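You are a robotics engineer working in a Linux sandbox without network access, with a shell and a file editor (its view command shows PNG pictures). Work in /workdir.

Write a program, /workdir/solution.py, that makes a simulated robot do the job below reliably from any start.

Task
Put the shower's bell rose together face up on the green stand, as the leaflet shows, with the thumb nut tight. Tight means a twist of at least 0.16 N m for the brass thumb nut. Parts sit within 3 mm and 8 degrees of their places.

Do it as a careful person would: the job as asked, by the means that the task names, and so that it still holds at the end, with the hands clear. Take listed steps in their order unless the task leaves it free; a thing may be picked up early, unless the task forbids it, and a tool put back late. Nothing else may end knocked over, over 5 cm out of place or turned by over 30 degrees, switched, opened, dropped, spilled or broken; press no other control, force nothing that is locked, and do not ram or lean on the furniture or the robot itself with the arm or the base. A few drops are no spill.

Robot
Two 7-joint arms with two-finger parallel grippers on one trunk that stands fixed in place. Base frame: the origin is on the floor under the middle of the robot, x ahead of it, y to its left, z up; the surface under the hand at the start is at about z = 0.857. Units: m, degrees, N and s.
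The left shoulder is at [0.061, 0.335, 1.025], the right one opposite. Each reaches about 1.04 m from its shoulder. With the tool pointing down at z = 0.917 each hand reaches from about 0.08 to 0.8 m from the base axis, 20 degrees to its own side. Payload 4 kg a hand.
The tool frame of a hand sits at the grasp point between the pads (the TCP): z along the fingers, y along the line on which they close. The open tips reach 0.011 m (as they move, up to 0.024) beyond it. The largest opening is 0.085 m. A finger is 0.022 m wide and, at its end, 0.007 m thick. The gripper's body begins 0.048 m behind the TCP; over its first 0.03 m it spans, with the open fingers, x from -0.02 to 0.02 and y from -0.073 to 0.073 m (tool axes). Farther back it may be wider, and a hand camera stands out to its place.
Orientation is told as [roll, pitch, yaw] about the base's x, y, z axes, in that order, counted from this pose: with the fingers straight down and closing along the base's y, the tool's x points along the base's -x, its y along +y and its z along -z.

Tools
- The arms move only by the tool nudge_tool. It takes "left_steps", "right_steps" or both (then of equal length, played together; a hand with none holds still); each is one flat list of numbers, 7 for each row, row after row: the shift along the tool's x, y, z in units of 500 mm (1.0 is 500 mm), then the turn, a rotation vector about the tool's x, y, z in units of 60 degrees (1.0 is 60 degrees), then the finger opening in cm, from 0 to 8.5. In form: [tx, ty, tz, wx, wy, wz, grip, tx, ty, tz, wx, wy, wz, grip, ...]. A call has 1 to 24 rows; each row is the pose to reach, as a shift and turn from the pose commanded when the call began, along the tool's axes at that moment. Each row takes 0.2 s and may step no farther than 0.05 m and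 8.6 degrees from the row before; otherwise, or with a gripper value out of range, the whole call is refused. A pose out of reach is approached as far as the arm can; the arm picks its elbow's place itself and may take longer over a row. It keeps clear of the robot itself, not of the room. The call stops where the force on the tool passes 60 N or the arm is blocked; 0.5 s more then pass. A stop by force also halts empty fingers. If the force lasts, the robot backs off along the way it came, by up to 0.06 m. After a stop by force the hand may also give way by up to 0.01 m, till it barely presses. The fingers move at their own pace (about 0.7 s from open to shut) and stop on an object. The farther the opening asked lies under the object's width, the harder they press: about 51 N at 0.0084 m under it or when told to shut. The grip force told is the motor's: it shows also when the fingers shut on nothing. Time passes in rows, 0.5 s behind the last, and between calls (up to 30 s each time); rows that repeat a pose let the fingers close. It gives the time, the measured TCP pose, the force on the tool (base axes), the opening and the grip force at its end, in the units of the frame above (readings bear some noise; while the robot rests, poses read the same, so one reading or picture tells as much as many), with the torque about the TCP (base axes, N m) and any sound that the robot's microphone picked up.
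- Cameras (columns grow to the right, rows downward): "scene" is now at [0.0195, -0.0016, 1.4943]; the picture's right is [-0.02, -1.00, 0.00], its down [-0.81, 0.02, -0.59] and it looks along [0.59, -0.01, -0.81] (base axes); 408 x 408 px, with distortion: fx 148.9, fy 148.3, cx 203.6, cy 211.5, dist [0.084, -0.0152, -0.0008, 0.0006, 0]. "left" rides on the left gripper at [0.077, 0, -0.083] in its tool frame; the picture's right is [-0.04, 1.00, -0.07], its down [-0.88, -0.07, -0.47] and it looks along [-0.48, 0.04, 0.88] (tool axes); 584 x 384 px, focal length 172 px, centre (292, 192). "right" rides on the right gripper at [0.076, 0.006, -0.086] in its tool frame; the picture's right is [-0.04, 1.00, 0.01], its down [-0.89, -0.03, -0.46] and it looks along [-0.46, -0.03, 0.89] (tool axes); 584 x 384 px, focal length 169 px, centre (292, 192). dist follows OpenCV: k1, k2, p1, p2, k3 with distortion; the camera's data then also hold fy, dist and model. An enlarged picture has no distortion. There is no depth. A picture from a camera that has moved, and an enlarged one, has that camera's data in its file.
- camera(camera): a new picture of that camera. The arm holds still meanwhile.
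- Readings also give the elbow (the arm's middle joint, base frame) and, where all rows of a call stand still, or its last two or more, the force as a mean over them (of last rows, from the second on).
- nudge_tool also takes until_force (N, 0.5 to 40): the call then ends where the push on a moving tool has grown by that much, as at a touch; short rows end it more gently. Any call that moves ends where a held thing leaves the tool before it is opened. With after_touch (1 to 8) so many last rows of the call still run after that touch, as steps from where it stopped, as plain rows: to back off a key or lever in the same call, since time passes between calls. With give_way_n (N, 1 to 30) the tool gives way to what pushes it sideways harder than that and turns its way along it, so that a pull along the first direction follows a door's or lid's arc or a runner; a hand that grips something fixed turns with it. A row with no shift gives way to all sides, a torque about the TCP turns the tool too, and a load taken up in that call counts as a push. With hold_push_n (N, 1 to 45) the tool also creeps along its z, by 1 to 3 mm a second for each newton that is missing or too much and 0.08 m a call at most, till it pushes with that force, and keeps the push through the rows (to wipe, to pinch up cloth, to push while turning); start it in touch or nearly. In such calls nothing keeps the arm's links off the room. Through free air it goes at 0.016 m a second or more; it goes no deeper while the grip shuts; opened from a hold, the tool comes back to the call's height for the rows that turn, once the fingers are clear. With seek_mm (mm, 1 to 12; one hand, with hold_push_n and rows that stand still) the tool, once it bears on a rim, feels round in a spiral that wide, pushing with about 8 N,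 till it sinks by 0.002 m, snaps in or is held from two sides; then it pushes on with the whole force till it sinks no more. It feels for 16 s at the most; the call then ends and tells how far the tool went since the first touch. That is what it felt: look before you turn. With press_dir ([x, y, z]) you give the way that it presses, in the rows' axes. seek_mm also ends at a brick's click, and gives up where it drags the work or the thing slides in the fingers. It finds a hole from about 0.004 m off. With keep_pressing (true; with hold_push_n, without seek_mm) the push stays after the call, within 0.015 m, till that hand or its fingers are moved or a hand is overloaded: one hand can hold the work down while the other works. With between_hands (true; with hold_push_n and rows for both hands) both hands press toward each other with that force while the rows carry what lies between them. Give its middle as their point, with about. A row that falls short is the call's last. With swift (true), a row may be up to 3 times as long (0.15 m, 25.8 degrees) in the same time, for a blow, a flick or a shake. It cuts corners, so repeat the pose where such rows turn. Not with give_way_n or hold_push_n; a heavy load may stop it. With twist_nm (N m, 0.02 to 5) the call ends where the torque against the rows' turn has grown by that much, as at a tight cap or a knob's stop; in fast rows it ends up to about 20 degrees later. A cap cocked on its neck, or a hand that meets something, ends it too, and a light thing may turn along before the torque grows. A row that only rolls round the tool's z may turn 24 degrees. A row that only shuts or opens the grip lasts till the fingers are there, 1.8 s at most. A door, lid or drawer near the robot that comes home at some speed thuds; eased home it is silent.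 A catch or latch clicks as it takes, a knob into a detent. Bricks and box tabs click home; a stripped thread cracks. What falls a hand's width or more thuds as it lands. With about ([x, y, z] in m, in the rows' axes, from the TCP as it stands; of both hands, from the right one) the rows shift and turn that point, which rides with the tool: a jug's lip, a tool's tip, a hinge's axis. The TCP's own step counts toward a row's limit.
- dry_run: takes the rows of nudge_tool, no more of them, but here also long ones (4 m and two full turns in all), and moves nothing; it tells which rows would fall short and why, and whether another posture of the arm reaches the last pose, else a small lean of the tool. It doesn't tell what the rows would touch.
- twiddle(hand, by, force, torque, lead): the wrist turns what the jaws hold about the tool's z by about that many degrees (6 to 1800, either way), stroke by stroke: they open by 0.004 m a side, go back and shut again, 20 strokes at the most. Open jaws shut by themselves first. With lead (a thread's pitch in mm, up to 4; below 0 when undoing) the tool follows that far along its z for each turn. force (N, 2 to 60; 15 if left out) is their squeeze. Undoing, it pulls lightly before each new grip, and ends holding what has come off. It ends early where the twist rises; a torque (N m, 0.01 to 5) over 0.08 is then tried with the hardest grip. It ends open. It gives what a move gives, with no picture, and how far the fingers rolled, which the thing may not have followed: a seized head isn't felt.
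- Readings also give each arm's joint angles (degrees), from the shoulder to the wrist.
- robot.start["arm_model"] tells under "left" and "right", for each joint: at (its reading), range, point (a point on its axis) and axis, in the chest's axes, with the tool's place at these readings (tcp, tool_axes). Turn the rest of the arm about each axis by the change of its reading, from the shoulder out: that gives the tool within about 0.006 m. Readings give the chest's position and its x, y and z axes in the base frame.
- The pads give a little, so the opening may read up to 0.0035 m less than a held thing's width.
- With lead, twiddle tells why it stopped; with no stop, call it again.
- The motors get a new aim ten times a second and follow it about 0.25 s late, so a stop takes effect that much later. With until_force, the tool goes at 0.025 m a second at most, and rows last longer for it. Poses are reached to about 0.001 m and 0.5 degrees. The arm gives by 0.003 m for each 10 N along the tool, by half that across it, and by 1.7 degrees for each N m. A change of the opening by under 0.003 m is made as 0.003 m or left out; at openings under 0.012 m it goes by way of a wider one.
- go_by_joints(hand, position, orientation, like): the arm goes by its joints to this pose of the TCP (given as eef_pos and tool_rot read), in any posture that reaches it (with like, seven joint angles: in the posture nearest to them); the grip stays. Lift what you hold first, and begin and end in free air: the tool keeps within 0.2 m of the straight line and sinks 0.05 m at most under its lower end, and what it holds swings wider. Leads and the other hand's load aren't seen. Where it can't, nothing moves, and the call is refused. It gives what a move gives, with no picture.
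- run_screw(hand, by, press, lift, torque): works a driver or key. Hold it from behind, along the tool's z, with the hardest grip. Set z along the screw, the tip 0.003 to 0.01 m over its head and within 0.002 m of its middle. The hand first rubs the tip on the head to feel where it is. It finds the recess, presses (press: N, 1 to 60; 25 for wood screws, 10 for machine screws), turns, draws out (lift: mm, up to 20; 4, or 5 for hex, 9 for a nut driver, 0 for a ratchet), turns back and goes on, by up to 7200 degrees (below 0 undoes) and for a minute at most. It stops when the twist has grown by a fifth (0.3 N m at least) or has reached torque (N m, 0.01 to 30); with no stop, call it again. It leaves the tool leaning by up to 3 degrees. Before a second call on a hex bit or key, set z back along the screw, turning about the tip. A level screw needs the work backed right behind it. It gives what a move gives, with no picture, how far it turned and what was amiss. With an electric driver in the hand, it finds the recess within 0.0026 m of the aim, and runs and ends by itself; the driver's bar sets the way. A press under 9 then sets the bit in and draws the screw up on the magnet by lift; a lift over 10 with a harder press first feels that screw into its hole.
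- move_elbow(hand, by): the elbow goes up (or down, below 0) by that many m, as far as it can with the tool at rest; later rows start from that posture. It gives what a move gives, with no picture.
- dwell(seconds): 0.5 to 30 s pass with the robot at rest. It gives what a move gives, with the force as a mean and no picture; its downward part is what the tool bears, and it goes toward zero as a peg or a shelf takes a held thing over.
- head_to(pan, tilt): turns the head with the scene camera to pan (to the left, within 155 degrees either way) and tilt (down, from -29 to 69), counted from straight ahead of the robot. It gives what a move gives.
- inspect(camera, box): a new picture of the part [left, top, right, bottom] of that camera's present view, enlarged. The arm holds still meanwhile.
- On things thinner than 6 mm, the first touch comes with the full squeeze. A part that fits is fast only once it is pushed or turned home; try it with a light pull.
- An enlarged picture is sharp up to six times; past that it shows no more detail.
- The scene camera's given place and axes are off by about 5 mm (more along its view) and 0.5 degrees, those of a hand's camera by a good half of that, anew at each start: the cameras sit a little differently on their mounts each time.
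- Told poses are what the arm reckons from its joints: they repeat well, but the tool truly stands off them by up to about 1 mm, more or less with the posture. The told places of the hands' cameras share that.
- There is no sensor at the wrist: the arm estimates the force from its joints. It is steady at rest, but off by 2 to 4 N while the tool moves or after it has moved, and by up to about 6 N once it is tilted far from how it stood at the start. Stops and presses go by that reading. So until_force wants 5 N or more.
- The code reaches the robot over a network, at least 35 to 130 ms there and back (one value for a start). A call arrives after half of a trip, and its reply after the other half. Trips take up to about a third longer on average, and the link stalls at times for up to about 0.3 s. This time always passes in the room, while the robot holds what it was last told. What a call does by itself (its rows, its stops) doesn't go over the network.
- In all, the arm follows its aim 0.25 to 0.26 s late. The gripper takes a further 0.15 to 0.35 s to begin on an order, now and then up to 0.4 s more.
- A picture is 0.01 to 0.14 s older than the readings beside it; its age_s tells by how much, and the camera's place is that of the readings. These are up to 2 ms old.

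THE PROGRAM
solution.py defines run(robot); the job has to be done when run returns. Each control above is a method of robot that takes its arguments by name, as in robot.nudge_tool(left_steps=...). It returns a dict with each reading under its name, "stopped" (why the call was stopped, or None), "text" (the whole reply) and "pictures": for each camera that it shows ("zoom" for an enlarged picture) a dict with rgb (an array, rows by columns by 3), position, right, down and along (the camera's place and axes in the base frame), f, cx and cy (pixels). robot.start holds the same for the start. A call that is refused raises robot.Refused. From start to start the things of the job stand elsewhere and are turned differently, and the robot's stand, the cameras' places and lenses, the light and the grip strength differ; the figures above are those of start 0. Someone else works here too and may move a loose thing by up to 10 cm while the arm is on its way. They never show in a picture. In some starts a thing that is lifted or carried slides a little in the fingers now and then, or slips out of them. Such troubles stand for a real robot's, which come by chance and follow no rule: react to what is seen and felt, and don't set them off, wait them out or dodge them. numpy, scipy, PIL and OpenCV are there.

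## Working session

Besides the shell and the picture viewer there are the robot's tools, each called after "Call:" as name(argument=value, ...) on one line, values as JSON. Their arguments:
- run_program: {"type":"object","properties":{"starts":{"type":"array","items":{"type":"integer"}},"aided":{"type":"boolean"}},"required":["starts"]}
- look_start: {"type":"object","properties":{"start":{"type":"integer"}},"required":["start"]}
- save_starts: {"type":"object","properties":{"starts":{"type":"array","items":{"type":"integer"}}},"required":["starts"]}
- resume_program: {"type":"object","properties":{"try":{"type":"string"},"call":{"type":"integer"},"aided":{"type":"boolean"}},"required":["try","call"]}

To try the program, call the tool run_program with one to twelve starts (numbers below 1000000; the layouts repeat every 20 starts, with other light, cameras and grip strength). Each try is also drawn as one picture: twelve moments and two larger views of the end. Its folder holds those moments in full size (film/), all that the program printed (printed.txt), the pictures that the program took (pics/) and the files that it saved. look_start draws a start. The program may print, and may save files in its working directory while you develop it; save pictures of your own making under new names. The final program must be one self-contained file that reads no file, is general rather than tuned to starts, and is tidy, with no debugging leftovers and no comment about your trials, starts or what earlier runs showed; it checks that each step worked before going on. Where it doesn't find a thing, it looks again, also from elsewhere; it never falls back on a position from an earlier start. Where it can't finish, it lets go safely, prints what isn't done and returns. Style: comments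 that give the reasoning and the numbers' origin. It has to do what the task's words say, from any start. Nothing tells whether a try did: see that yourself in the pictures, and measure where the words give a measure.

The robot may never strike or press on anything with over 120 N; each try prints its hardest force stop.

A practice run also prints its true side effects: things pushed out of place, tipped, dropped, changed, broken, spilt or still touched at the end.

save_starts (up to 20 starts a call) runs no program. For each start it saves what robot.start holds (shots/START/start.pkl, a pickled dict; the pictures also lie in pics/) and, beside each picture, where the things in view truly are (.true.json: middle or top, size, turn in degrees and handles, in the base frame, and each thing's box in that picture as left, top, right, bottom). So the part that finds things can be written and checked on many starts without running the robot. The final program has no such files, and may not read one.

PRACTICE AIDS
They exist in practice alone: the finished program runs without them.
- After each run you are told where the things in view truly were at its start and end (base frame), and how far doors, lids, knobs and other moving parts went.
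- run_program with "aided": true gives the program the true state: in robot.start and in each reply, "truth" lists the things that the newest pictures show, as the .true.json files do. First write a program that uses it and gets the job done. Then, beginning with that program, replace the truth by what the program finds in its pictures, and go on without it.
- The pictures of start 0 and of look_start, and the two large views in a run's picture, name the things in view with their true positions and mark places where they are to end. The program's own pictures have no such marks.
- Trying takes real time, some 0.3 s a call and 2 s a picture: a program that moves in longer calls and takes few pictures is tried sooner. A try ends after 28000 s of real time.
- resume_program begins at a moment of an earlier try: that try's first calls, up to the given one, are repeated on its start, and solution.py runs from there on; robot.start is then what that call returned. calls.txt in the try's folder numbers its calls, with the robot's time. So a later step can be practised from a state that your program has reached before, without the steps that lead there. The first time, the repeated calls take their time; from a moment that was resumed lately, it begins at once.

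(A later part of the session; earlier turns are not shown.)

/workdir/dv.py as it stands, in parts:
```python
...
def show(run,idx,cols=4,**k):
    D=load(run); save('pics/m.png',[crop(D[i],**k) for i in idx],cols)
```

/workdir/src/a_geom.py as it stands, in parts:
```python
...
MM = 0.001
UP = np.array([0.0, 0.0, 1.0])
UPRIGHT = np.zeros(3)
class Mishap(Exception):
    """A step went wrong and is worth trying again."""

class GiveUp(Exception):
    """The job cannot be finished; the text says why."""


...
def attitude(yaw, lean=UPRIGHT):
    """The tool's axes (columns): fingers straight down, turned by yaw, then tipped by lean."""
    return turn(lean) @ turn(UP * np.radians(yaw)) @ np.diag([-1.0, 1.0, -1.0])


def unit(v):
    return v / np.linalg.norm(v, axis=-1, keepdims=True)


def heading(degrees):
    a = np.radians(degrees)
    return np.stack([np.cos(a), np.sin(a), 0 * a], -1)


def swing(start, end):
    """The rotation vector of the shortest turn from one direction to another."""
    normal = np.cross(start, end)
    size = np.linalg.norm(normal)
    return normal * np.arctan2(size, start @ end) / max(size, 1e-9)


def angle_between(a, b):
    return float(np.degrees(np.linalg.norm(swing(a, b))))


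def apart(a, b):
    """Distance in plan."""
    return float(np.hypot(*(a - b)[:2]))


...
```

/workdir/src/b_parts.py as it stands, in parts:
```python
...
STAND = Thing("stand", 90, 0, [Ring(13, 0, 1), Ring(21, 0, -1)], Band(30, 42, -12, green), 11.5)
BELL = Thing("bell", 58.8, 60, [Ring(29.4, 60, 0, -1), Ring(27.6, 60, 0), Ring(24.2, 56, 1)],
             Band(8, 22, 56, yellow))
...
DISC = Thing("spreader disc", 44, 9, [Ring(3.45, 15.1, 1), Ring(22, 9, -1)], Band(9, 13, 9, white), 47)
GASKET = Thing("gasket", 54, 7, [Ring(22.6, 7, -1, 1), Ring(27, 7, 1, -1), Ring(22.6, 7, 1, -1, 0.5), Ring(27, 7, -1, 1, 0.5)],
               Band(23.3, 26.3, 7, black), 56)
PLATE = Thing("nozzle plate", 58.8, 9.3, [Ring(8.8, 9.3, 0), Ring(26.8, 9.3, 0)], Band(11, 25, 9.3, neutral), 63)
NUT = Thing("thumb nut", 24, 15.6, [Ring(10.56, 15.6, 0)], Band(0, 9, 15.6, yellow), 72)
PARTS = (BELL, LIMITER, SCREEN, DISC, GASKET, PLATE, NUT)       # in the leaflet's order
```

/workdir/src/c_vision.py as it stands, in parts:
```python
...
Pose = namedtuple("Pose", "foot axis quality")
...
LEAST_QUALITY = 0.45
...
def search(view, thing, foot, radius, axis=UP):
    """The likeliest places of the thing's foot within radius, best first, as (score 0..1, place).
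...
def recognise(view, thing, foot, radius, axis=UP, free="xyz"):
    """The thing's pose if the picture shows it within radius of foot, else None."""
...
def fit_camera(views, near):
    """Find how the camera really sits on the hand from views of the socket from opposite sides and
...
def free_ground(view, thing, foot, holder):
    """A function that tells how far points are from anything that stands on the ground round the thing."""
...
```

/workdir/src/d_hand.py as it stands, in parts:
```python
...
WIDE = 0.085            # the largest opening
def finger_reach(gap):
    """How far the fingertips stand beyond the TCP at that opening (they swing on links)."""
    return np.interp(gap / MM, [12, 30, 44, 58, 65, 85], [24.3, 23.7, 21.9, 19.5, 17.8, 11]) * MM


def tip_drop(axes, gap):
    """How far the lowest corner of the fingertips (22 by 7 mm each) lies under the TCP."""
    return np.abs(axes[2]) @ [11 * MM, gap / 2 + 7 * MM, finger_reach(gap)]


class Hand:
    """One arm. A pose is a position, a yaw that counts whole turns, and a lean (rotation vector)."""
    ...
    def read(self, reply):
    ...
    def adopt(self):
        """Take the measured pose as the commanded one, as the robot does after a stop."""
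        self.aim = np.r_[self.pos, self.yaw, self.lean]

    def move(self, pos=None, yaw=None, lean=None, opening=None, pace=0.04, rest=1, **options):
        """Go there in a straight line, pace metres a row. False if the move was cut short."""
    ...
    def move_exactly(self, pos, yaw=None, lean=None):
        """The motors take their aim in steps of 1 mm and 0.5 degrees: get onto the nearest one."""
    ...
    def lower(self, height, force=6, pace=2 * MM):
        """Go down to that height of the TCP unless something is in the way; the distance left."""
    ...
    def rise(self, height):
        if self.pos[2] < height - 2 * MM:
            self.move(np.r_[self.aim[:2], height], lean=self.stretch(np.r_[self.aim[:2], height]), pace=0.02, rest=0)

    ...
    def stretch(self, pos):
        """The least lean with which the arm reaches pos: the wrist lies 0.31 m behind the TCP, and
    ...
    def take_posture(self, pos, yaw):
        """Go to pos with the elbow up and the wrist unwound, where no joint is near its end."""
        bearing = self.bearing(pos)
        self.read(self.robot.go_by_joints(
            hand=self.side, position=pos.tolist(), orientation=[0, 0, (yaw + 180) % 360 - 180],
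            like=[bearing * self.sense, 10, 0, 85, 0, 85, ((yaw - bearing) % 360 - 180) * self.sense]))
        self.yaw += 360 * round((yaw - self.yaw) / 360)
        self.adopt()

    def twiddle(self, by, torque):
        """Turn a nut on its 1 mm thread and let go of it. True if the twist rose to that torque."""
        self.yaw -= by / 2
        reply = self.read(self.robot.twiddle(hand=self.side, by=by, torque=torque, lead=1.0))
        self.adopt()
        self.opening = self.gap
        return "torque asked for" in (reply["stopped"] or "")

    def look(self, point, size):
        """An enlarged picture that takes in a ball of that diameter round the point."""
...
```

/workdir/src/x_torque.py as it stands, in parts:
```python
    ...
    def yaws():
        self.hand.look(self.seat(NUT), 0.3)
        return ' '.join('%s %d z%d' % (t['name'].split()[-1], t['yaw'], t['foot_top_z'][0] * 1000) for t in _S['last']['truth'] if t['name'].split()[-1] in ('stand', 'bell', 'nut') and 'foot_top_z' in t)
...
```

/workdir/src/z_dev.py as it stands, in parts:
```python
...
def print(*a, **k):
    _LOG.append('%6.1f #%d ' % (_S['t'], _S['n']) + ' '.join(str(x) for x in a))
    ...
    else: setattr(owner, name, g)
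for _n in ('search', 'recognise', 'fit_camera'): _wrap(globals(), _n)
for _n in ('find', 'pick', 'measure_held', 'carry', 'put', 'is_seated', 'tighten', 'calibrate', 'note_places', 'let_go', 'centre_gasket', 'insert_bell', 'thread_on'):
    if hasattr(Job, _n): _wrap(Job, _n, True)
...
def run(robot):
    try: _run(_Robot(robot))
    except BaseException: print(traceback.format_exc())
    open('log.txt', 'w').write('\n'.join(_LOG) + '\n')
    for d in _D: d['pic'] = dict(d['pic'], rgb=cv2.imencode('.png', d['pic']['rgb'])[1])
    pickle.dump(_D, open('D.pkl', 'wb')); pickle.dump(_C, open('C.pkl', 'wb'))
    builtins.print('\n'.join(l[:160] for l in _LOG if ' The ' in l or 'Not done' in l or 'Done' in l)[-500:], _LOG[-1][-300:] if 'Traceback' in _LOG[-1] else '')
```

```bash
cd /workdir && cp -r src src_v2 && cat > src/e_job.py <<'E'


# ---------------------------------------------------------------- the job

TABLE = 0.86            # m; only for the first look, then a touch on the stand gives the real height
# Over the table:
BOARD = 6 * MM          # the face of the parts board
STAND_FACE = 20 * MM
SOCKET_TOP = 32 * MM
CRUISE = 140 * MM       # the TCP; the fingertips then pass 15 mm over the stud of the mounted bell
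SURVEY = 310 * MM       # the TCP; the fingertips then pass over the leaflet, which is 270 mm tall
# Over the bell's foot:
RIM = 60 * MM
STUD = 80 * MM

WORK_YAW = -90          # the hand's camera is then on the side away from the leaflet
WALL_RADIUS = 23.5 * MM     # from the gasket's middle to the TCP when it is held by its wall
NUT_GRIP = 6 * MM       # the fingertips over the nut's foot, so that they miss the plate's nubs
TORQUE = 0.25           # N m; half as much again as the 0.16 asked for, since it is only estimated


class Job:
    def __init__(self, robot):
        self.hand, self.helper = Hand(robot, "right"), Hand(robot, "left")
        self.table = TABLE
        self.base = None        # the floor of the socket, where the bell's foot goes
        self.stack = [STAND]    # what is put together so far
        self.tight = False
        self.places = {}        # name -> where a loose part's foot is thought to be
        self.homes = {}         # name -> the place and yaw of its first grasp: there it can be put down
        self.holder = None      # where the bell stood on the board
        self.held = None        # the pose of the part in the fingers, in tool axes
        self.way_back = []      # the left hand's poses on its way to the stand

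    # ---- finding

    def seat(self, thing):
        return self.base + UP * thing.seat * MM

    def cruise_to(self, pos, yaw=WORK_YAW, opening=None):
        hand, pos = self.hand, np.r_[pos[:2], self.table + CRUISE]
        hand.rise(pos[2])
        if hand.pos[2] > pos[2] + 0.05:     # from high up, over the place first and only then down
            hand.move(np.r_[pos[:2], hand.aim[2]], yaw, hand.stretch(np.r_[pos[:2], hand.aim[2]]), rest=0)
        hand.move(pos, yaw, hand.stretch(pos), opening, rest=2)

    def look_at(self, thing, foot, margin=15 * MM, axis=UP):
        return self.hand.look(foot + axis * thing.height * MM, thing.width * MM + 2 * margin)

    def spot(self, thing, place):
        """The thing's pose if it shows near that place from where the hand is, else None."""
        view = self.look_at(thing, place)
        return recognise(view, thing, place, 15 * MM) or recognise(view, thing, place, 15 * MM, free="xyzab")

    def guesses(self, thing, expected):
        """Places worth going to: the expected one, then what wider views from several sides show."""
        hand, levels = self.hand, [expected[2]]
        if thing not in self.stack:     # a part that fell may lie on the board or table, the stand or the bell
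            levels = [self.table + BOARD / 2, self.table + STAND_FACE, self.seat(thing)[2] + 2 * MM]

        def scan(middle, radius):
            view = hand.look(np.r_[middle[:2], levels[0]], 2 * radius)
            hits = [hit for z in levels for hit in search(view, thing, np.r_[middle[:2], z], radius)]
            for _, place in sorted(hits, key=lambda hit: -hit[0])[:5]:
                pose = self.spot(thing, place)      # the leaflet shows the same shapes: be sure before going
                if pose:
                    yield pose.foot

        if self.base is not None:
            yield expected
            self.cruise_to(expected - attitude(WORK_YAW)[:, 0] * 60 * MM)
            yield from scan(expected, 0.14)         # things are moved by 0.1 m at most
        for x, y, yaw in ((0.4, -0.08, -20), (0.33, 0.05, -170), (0.36, -0.25, -170), (0.36, -0.25, -20)):
            hand.rise(self.table + SURVEY)
            hand.move(np.array([x, y, self.table + SURVEY]), yaw, UPRIGHT, WIDE, rest=2)
            yield from scan(hand.pos + hand.axes[:, 0] * 0.03, 0.45)

    def find(self, thing, expected):
        """Bring the camera over the thing and give the place of its foot."""
        for place in self.guesses(thing, expected):
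            # With the hand 37 mm back, the camera looks nearly straight down and past the fingers.
            self.cruise_to(place - attitude(WORK_YAW)[:, 0] * 37 * MM, opening=WIDE)
            pose = self.spot(thing, place)
            if pose:
                return pose.foot
        raise GiveUp(f"I cannot find the {thing.name} lying right side up")

    def get_ready(self):
        """Park the left hand out of the way and bring both arms into a known posture."""
        for hand, pos, yaw in ((self.helper, [0.36, 0.4, 1.19], 60), (self.hand, [0.4, -0.08, 1.19], -20)):
            hand.move(np.r_[hand.pos[:2], max(hand.pos[2], TABLE + SURVEY)])
            hand.move(pos)
            hand.take_posture(np.array(pos), yaw)

    def calibrate(self):
        """Measure the stand's place, and on it how the hand's camera really sits."""
        hand = self.hand
        for _ in range(4):
            top, views = self.find(STAND, UP * (TABLE + SOCKET_TOP)), []
            for yaw, back, height in ((-110, 0, 0.15), (-40, 0.04, 0.15), (-40, 0.04, 0.075), (-40, -0.01, 0.075),
                                      (-220, 0.04, 0.075), (-220, -0.01, 0.075), (-220, 0.04, 0.15)):
                hand.move(top + UP * height - attitude(yaw)[:, 0] * back, yaw, rest=3)
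                views.append(hand.look(top, 0.07))
            pose, error = fit_camera(views, top)
            if pose.quality < 0.7:
                continue
            # The fingertips, 27 mm apart, both land on the socket's top: that gives the camera's
            # shift along the fingers, which is allowed 14 mm either way.
            touch = pose.foot + UP * finger_reach(27 * MM)
            hand.move(touch + UP * 30 * MM, WORK_YAW, opening=27 * MM)
            hand.move_exactly(touch + UP * 14 * MM)
            touched = hand.lower(touch[2] - 14 * MM, pace=MM) > 1.5 * MM
            error[2] = touch[2] - hand.pos[2]
            top, hand.error = pose.foot - UP * error[2], error
            self.cruise_to(top - attitude(WORK_YAW)[:, 0] * 37 * MM, opening=WIDE)
            again = self.spot(STAND, top)
            if touched and again and apart(again.foot, top) < 2 * MM:
                self.base, self.table = top - UP * STAND.seat * MM, top[2] - SOCKET_TOP
                return
            hand.error = np.zeros(6)
        raise GiveUp("I cannot measure the stand")

    def note_places(self):
        """One wide picture tells where to begin looking for each part. The board lies left of the stand."""
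        self.hand.move(np.array([0.4, -0.02, self.table + 0.3]), -20, opening=WIDE, rest=2)
        view = self.hand.look(np.array([0.38, 0, self.table]), 0.42)
        middle = np.r_[self.base[:2] + [0, 0.25], self.table + BOARD]
        self.places = {thing.name: search(view, thing, middle, 0.24)[0][1] for thing in PARTS}

    # ---- taking up and letting go

    def choose_grasp(self, thing, foot, opening, lean, shunned):
        """The yaw and the TCP's offset that leave the fingers most room, away from the shunned yaws."""
        hand = self.hand
        room = (lambda points: 1.0) if thing is BELL else free_ground(hand.look(foot, 0.16), thing, foot, self.holder)
        beside_bell = BELL in self.stack and foot[2] < self.base[2] + RIM - 15 * MM
        options = []
        for yaw in np.arange(-330, -25, 5) + 5 * round(hand.bearing(foot) / 5):        # the wrist's range
            x, y = attitude(yaw).T[:2]
            for sides in ([-1], [1]) if thing is GASKET else ([-1, 1],):
                shift = sides[0] * WALL_RADIUS if thing is GASKET else 0
                # A finger is 22 mm wide, and 11 mm thick at the height of the parts' tops.
                outward = np.linspace(thing.width / 2 * MM + 3 * MM, abs(shift) + opening / 2 + 11 * MM, 7)
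                clear = min(9 * MM, np.min(room(np.array([foot + x * a + y * b * side for side in sides for b in outward
                                                          for a in np.linspace(-11, 11, 7) * MM]))))
                if beside_bell:     # the knuckles and the camera, as discs of 22 mm radius, must miss the bell too
                    bulges = [y * b for b in np.linspace(-45, 45, 7)] + [x * 77 + y * b for b in (-25, 0, 25)]
                    clear = min([clear] + [apart(foot + y * shift + b * MM, self.base) - 52 * MM for b in bulges])
                uneven = tip_drop(attitude(yaw, lean), opening) - finger_reach(opening)
                tried = sum(abs((yaw - other + 90) % 180 - 90) < 25 for other in shunned)
                options.append(((clear - 2 * uneven) / MM - 5 * tried - abs(yaw - WORK_YAW) / 100, yaw, y * shift))
        return max(options, key=lambda option: option[0])[1:]

    def pick(self, thing, foot, shunned):
        """Take the thing up and measure how it lies in the fingers."""
        hand = self.hand
        if self.holder is None:
            self.holder = foot
        # The soft gasket is taken by its wall, so that it stays round; its curve adds 2 mm to the wall's 4.4.
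        width = (6.4 if thing is GASKET else thing.width) * MM
        opening = width + (11 if thing in (BELL, GASKET) else 8) * MM
        # The fingertips' height over the foot: flat parts are taken low, the bell by its rim.
        tips = 48 * MM if thing is BELL else NUT_GRIP if thing is NUT else 1.5 * MM
        lean = hand.stretch(foot + heading(hand.bearing(foot)) * (thing is GASKET) * WALL_RADIUS + UP * (tips + 65 * MM))
        yaw, shift = self.choose_grasp(thing, foot, opening, lean, shunned)
        axes = attitude(yaw, lean)
        offset = np.r_[(shift - axes[:, 2] * finger_reach(width))[:2], tips + tip_drop(axes, width)]

        self.cruise_to(foot + offset, yaw, opening)
        hand.lower((foot + offset)[2] + 40 * MM, force=12, pace=5 * MM)
        pose = recognise(self.look_at(thing, foot), thing, foot, 5 * MM, free="xyzab")
        if not pose:
            raise Mishap("it is no longer where it was")
        grip = pose.foot + offset
        hand.move_exactly(grip + UP * (thing.height * MM - tips + 9 * MM), lean=lean)
        shunned.append(yaw)     # should this grasp fail, the next one is from another side
        if hand.lower(grip[2]) > 2.5 * MM:
            raise Mishap("something is in the fingers' way")
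        hand.move(opening=0, rest=2)
        if abs(hand.gap - width) > 3.5 * MM:
            hand.move(opening=max(opening, hand.gap + 6 * MM), rest=2)
            raise Mishap("the fingers did not close on it")
        self.homes.setdefault(thing.name, (pose.foot, yaw))
        self.held = Pose(hand.axes.T @ (pose.foot - hand.pos), hand.axes.T @ UP, 1.0)
        hand.move(hand.aim[:3] + UP * 25 * MM, pace=0.01)
        self.measure_held(thing)

    def measure_held(self, thing):
        """See how the thing lies in the fingers now. True if it has stayed as it was."""
        hand, before = self.hand, self.held
        if hand.gap < 2 * MM:
            raise Mishap("it slipped out of the fingers")
        foot, axis = self.held_foot(), hand.axes @ before.axis
        view = self.look_at(thing, foot, 10 * MM, axis)
        pose = recognise(view, thing, foot, 10 * MM, axis, "xyzab")
        if not pose:
            raise Mishap("it lies badly in the fingers")
        if angle_between(pose.axis, axis) < 2:      # within the fit's scatter: keep the tilt, for a surer place
            pose = fit([view], thing, pose.foot, axis)
        self.held = Pose(hand.axes.T @ (pose.foot - hand.pos), hand.axes.T @ pose.axis, pose.quality)
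        return np.linalg.norm(self.held.foot - before.foot) < 0.6 * MM and angle_between(pose.axis, axis) < 2

    def held_foot(self):
        return self.hand.pos + self.hand.axes @ self.held.foot

    def present(self, foot, yaw=WORK_YAW):
        """The hand's position, yaw and lean that hold the thing upright with its foot there."""
        lean = swing(attitude(yaw) @ self.held.axis, UP)
        return foot - attitude(yaw, lean) @ self.held.foot, yaw, lean

    def release(self, thing):
        hand = self.hand
        hand.move(opening=hand.gap + (12 if thing is BELL else 5.5) * MM, rest=3)
        hand.move(hand.aim[:3] + UP * 14 * MM, pace=2.5 * MM)
        if thing is GASKET:     # a corner of the inner finger can lodge in the rubber and lift it again
            foot = self.held_foot()
            pose = recognise(self.look_at(thing, foot), thing, foot, 10 * MM, free="xyzab")
            if pose and pose.foot[2] > foot[2] - 7 * MM:
                hand.move(opening=0, rest=2)
                raise Mishap("it clings to a finger")
        self.held = None

    def pry_off_gasket(self):
        """Open and tip the hand towards the ring's far side: the ground under it levers it off the finger."""
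        hand, foot = self.hand, self.held_foot()
        tips = hand.pos + hand.axes[:, 2] * finger_reach(0)
        lean = np.cross(UP, unit((foot - tips) * [1, 1, 0])) * np.radians(15)
        axes = attitude(hand.aim[3], lean)
        hand.move(opening=16 * MM, rest=3)
        hand.move(np.r_[(tips - axes[:, 2] * finger_reach(0))[:2], foot[2] + 2 * MM + tip_drop(axes, hand.gap)],
                  lean=lean, rest=2)
        self.held = None
        hand.move(hand.aim[:3] + UP * 20 * MM, pace=5 * MM, rest=0)

    def let_go(self, thing):
        """Empty the hand: a part that is still held goes back to its place on the board."""
        hand = self.hand
        try:
            if self.held and hand.move(rest=3) and hand.gap > 2 * MM:
                home, yaw = self.homes[thing.name]
                if apart(self.held_foot(), home) > 20 * MM:
                    hand.move(hand.aim[:3] + UP * max(0, self.base[2] + STUD + 20 * MM - self.held_foot()[2]), pace=0.01)
                    hand.move(np.r_[(hand.aim[:2] + home[:2]) / 2, hand.aim[2]], pace=0.03, rest=0)
                hand.move(*self.present(home + UP * 25 * MM, yaw), pace=0.02)
                hand.lower(hand.pos[2] - 25 * MM)
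                self.places[thing.name] = home
                self.pry_off_gasket() if thing is GASKET else self.release(thing)
        except Mishap:
            pass
        if self.held:           # it fell, so it is looked for under the hand first
            self.places[thing.name] = np.r_[self.held_foot()[:2], self.table + BOARD]
            self.held = None
        hand.rise(self.table + CRUISE)

    # ---- putting in place

    def carry(self, over):
        """Bring the held thing's foot to that height beside the work, and measure the work's place anew."""
        hand = self.hand
        top = DISC if self.stack[-1] is GASKET else self.stack[-1]      # black hardly shows on the dark rim
        foot = self.held_foot()
        near = self.base + (foot - self.base) * min(1, 0.1 / max(apart(foot, self.base), MM))
        hand.move(*self.present(np.r_[near[:2], over]), pace=0.03, rest=0)      # high enough 0.1 m before the stud
        place = self.seat(top)
        for back in (37, 20, 50):
            hand.move(*self.present(np.r_[place[:2], over] - attitude(WORK_YAW)[:, 0] * back * MM), pace=0.03, rest=2)
            view = self.look_at(BELL, place + UP * (top.height - BELL.height) * MM)
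            pose = recognise(view, top, place, 12 * MM, free="xy")
            if pose:
                break
            moved = self.spot(top, search(hand.look(place, 0.3), top, place, 0.12)[0][1])
            place = np.r_[moved.foot[:2], place[2]] if moved else place
        else:
            raise WorkMoved("I lost sight of the stand", top)
        # Parts have 0.5 mm of play round the stud. So the bell's own rings count while they show,
        # and after that the top part only tells whether the whole has been moved.
        base = np.r_[pose.foot[:2], self.base[2]]
        bell = fit([view], BELL, base, free="xy")
        if top is not STAND and bell.quality > 0.6:
            self.base = bell.foot
        elif top is STAND or apart(base, self.base) > 1.3 * MM:
            self.base = base

    def aim(self, thing, foot):
        """Hold the thing's foot at that point, following it if it slides in the fingers."""
        for _ in range(4):
            self.hand.move_exactly(*self.present(foot))
            if self.measure_held(thing):
                break

    def insert_bell(self):
        """The hexagonal foot is hidden under the bell, so its turn is found by feel: it has about
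        3 degrees of play either way, and fits once in every 60."""
        hand, top = self.hand, self.seat(STAND)
        for yaw in WORK_YAW + np.arange(-32, 33, 4):
            hand.move_exactly(*self.present(top + UP * 1.5 * MM, yaw))
            if hand.lower(self.present(self.base - UP * MM, yaw)[0][2], force=7) < 3 * MM:
                self.measure_held(BELL)
                return self.held_foot()[2] < self.base[2] + 3 * MM
        return False

    def thread_on(self, thing):
        """Lower the thing round the stud until it is seated or the fingertips are 1.2 mm over the
        bell's rim; the stud guides it for the rest of the way. True if the stud's tip did not stop it."""
        hand = self.hand
        hand.lower(max(self.base[2] + RIM + 1.2 * MM + tip_drop(hand.axes, hand.gap),
                       self.present(self.seat(thing) - UP * MM)[0][2]))
        # The nut meets its thread 2.5 mm under the tip.
        return self.base[2] + STUD - self.held_foot()[2] > (1.3 if thing is NUT else 8) * MM

    def put(self, thing):
        hand = self.hand
        entry = UP * (STAND.seat * MM if thing is BELL else STUD)
        for miss in np.array([[0, 0, 0], [0, 0, 0], [1, 0, 0], [-1, 0, 0], [0, 1, 0], [0, -1, 0]]) * MM:
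            self.carry((self.base + entry)[2] + 20 * MM)
            hand.move(*self.present(self.base + entry + UP * 20 * MM), pace=0.02, rest=0)
            # The gasket clears the stud widely and has to be exact only at the rim.
            self.aim(thing, self.base + miss + (UP * RIM if thing is GASKET else entry) + UP * 7 * MM)
            if self.insert_bell() if thing is BELL else self.thread_on(thing):
                self.places[thing.name] = self.seat(thing)
                return self.run_down() if thing is NUT else self.release(thing)
        raise Mishap("it does not go into its place")

    def seated_tilt(self, thing):
        """The thing's tilt in degrees if it lies at the height of its seat, else None. Two slanted
        views from different sides give both."""
        seat, views = self.seat(thing), []
        for offset in ([0, 0, 0], [-45, 45, 0]):
            self.cruise_to(seat + attitude(WORK_YAW) @ offset * MM, opening=WIDE)
            views.append(self.hand.look(seat + UP * thing.height * MM, 0.085))
        pose = recognise(views[0], thing, seat, 12 * MM) or recognise(views[1], thing, seat, 12 * MM)
        pose = pose and fit(views, thing, pose.foot, free="xyzab")
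        if pose and pose.quality > LEAST_QUALITY and abs(pose.foot[2] - seat[2]) < 2.8 * MM:
            return angle_between(pose.axis, UP)
        return None

    def centre_gasket(self, first_yaw):
        """Push a gasket off the rim: just over the rim the fingers close to its width, two ways."""
        hand, width = self.hand, (GASKET.width - 1) * MM
        pos = self.base + UP * (RIM + 1.5 * MM + finger_reach(width))
        for yaw in (first_yaw, first_yaw - 90):
            self.cruise_to(pos, yaw, width + 20 * MM)
            hand.move_exactly(pos + UP * 8 * MM)
            hand.lower(pos[2])
            hand.move(opening=width, rest=2)
            hand.move(opening=width + 20 * MM, rest=2)

    def settle(self, thing):
        """True once the thing is seen in its seat, within the 3 mm and 8 degrees that the job allows."""
        tilt = self.seated_tilt(thing)
        # A gasket that is caught on the rim leans by only 4 to 6 degrees, yet would hold the plate up.
        for yaw in WORK_YAW + np.array([0, 45, 20]) if thing is GASKET else ():
            if tilt is not None and tilt < 2:
                break
            self.centre_gasket(yaw)
            tilt = self.seated_tilt(thing)
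        return tilt is not None and tilt < 7

    # ---- the nut

    def nut_grip(self, foot):
        return foot + UP * (NUT_GRIP + finger_reach(NUT.width * MM))

    def surround_nut(self, foot, yaw):
        """Bring the open fingers down round the nut where it sits on the stud."""
        grip = self.nut_grip(foot)
        self.cruise_to(grip, yaw, 50 * MM)
        self.hand.move_exactly(grip + UP * 16 * MM, lean=UPRIGHT)
        if self.hand.lower(grip[2]) > 2.5 * MM:
            raise Mishap("something is in the fingers' way")

    def run_down(self):
        """Turn the nut lightly until it meets the plate. That takes six turns of 1 mm; half a turn at
        a time keeps the wrist off its end and the hand on the axis."""
        hand, end = self.hand, self.nut_grip(self.seat(NUT))
        self.held, height = None, hand.pos[2]
        for _ in range(14):
            down = hand.twiddle(180, 0.06)
            height = max(end[2], height - 0.5 * MM)
            hand.move(np.r_[end[:2], height], hand.bearing(end) - 90, UPRIGHT, 36 * MM)
            if down:
                break

    def restart_nut(self, foot):
        """A nut that has stopped short is backed off, which rights it, and run down again."""
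        self.surround_nut(foot, self.hand.bearing(foot) - 270)
        self.hand.twiddle(-180, TORQUE)
        self.run_down()

    def hold_stand(self):
        """The stand is light and would turn with the nut, so the left fingertips press it down. They
        come in at 45 degrees, which keeps the hands apart, and land 36 mm from the axis: outside the
        socket (23 mm) and inside the stand's narrow sides (45 mm), however it is turned."""
        helper = self.helper
        bearing = helper.bearing(self.base)
        yaw, lean = bearing + 90, helper.outward(self.base, 45)         # its camera on the robot's side
        axes = attitude(yaw, lean)
        pos = self.base - heading(bearing) * 34 * MM - axes[:, 2] * finger_reach(0)
        pos[2] = self.table + STAND_FACE + tip_drop(axes, 0)
        self.way_back = [helper.aim.copy()]
        for back, up in ((0.1, 0.1), (0.03, 0.02)):
            if not helper.move(pos - axes[:, 2] * back + UP * up, yaw, lean, opening=0, pace=0.03, rest=0):
                return
            self.way_back.append(helper.aim.copy())
        if helper.move_exactly(pos + UP * 8 * MM) and helper.lower(pos[2] - 6 * MM, pace=MM) < 10 * MM:
            helper.move(rest=12, hold_push_n=22, keep_pressing=True, press_dir=(axes.T @ -UP).tolist())

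    def leave_stand(self):
        self.helper.adopt()
        while self.way_back:
            pose = self.way_back.pop()
            self.helper.move(pose[:3], pose[3], pose[4:], pace=0.02, rest=0)

    def tighten(self):
        """Tighten the nut while the other hand holds the stand. True if the torque was reached."""
        hand = self.hand
        self.base[:2] = self.find(NUT, self.seat(NUT))[:2]
        # Short strokes keep the hand's flat side, without the camera, towards the other hand.
        yaw = self.helper.bearing(self.base) - 160
        self.surround_nut(self.seat(NUT), yaw)
        self.hold_stand()
        stops = 0
        for _ in range(12):
            stops = stops + 1 if hand.twiddle(40, TORQUE) else 0
            hand.move(self.nut_grip(self.seat(NUT)), yaw, UPRIGHT, 36 * MM)
            if stops == 2:      # an estimated torque counts once it repeats
                break
        return stops == 2

    # ---- the whole

    def mount(self, thing):
        shunned = []
        for _ in range(8):
            foot = self.places[thing.name] = self.find(thing, self.places[thing.name])
            at_seat_height = thing.name in self.homes and abs(foot[2] - self.seat(thing)[2]) < 3 * MM
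            try:
                if thing is NUT and apart(foot, self.base) < NUT.width / 2 * MM:
                    self.restart_nut(foot)      # lifting it would lift the whole rose
                elif at_seat_height and apart(foot, self.base) > (PLATE.width / 2 if thing is NUT else 8) * MM:
                    self.base[:2] = foot[:2]    # the stand was moved with the thing on it
                else:
                    self.pick(thing, foot, shunned)
                    self.put(thing)
            except Mishap as what:
                print(f"The {thing.name}: {what}.")
                self.let_go(thing)
                if isinstance(what, WorkMoved):
                    self.base[:2] = self.find(what.top, self.seat(what.top))[:2]
            if apart(self.places[thing.name], self.base) < 20 * MM and self.settle(thing):
                self.stack.append(thing)
                return
        raise GiveUp(f"the {thing.name} is not in its place after eight tries")

    def assemble(self):
        self.get_ready()
        self.calibrate()
        self.note_places()
        for thing in PARTS:
            self.mount(thing)
        for _ in range(3):
            try:
                self.tight = self.tighten()
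            except Mishap as what:
                print(f"The {NUT.name}: {what}.")
            self.leave_stand()
            if self.tight:
                break
        if not (self.tight and self.settle(NUT)):
            raise GiveUp("the thumb nut does not get tight in its place")

    def stand_clear(self):
        """Put down whatever is held and take both hands away from the work."""
        self.leave_stand()
        if self.held:
            self.let_go(PARTS[len(self.stack) - 1])
        self.hand.rise(self.table + CRUISE + 0.08)


def run(robot):
    job = Job(robot)
    try:
        job.assemble()
        print("Done: all seven parts were seen in their seats, and the thumb nut is tight.")
    except (GiveUp, Mishap, robot.Refused) as reason:
        left = [f"mounting the {thing.name}" for thing in PARTS if thing not in job.stack] + ["tightening the nut"]
        print(f"Stopped: {reason}. Not done: {', '.join(left)}.")
    try:
        job.stand_clear()
    except (Mishap, robot.Refused) as reason:
        print(f"The hands may not be clear: {reason}.")
E
python3 - <<'E'
p='/workdir/src/a_geom.py'; s=open(p).read()
s=s.replace('''class GiveUp(Exception):''','''class WorkMoved(Mishap):
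    """The stand, with that thing on top, is not where it was."""

    def __init__(self, text, top):
        super().__init__(text)
        self.top = top


class GiveUp(Exception):''')
open(p,'w').write(s)
p='/workdir/src/d_hand.py'; s=open(p).read()
s=s.replace("torque=torque, lead=1.0))","torque=torque, lead=float(np.sign(by))))")
s=s.replace('''        self.read(self.robot.go_by_joints(
            hand=self.side, position=pos.tolist(), orientation=[0, 0, (yaw + 180) % 360 - 180],
            like=[bearing * self.sense, 10, 0, 85, 0, 85, ((yaw - bearing) % 360 - 180) * self.sense]))
''','''        try:
            self.read(self.robot.go_by_joints(
                hand=self.side, position=pos.tolist(), orientation=[0, 0, (yaw + 180) % 360 - 180],
                like=[bearing * self.sense, 10, 0, 85, 0, 85, ((yaw - bearing) % 360 - 180) * self.sense]))
        except self.robot.Refused:
            self.move(pos, yaw, UPRIGHT)
''')
open(p,'w').write(s)
p='/workdir/src/z_dev.py'; s=open(p).read()
s=s.replace("'is_seated', 'tighten',","'seated_tilt', 'tighten', 'run_down', 'restart_nut', 'hold_stand', 'pry_off_gasket', 'choose_grasp',")
s=s.replace("for _n in ('search', 'recognise', 'fit_camera')","""_fit = fit
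def fit(views, thing, *a, **k):
    r = _fit(views, thing, *a, **k)
    if len(views) > 1: print('seated', thing.name, ((r.foot - _S['job'].seat(thing)) / MM).round(1), np.degrees(r.axis[:2]).round(1), round(r.quality, 2))
    return r
_init = Job.__init__
def _i(self, robot): _S['job'] = self; _init(self, robot)
Job.__init__ = _i
for _n in ('search', 'recognise', 'fit_camera')""")
s=s.replace("'Not done' in l or 'Done' in l)","'Not done' in l or 'Done' in l).replace(': all seven parts were seen in their seats, and the thumb nut is tight', '')")
open(p,'w').write(s)
E
./build.sh
```

```text
(no output)
```

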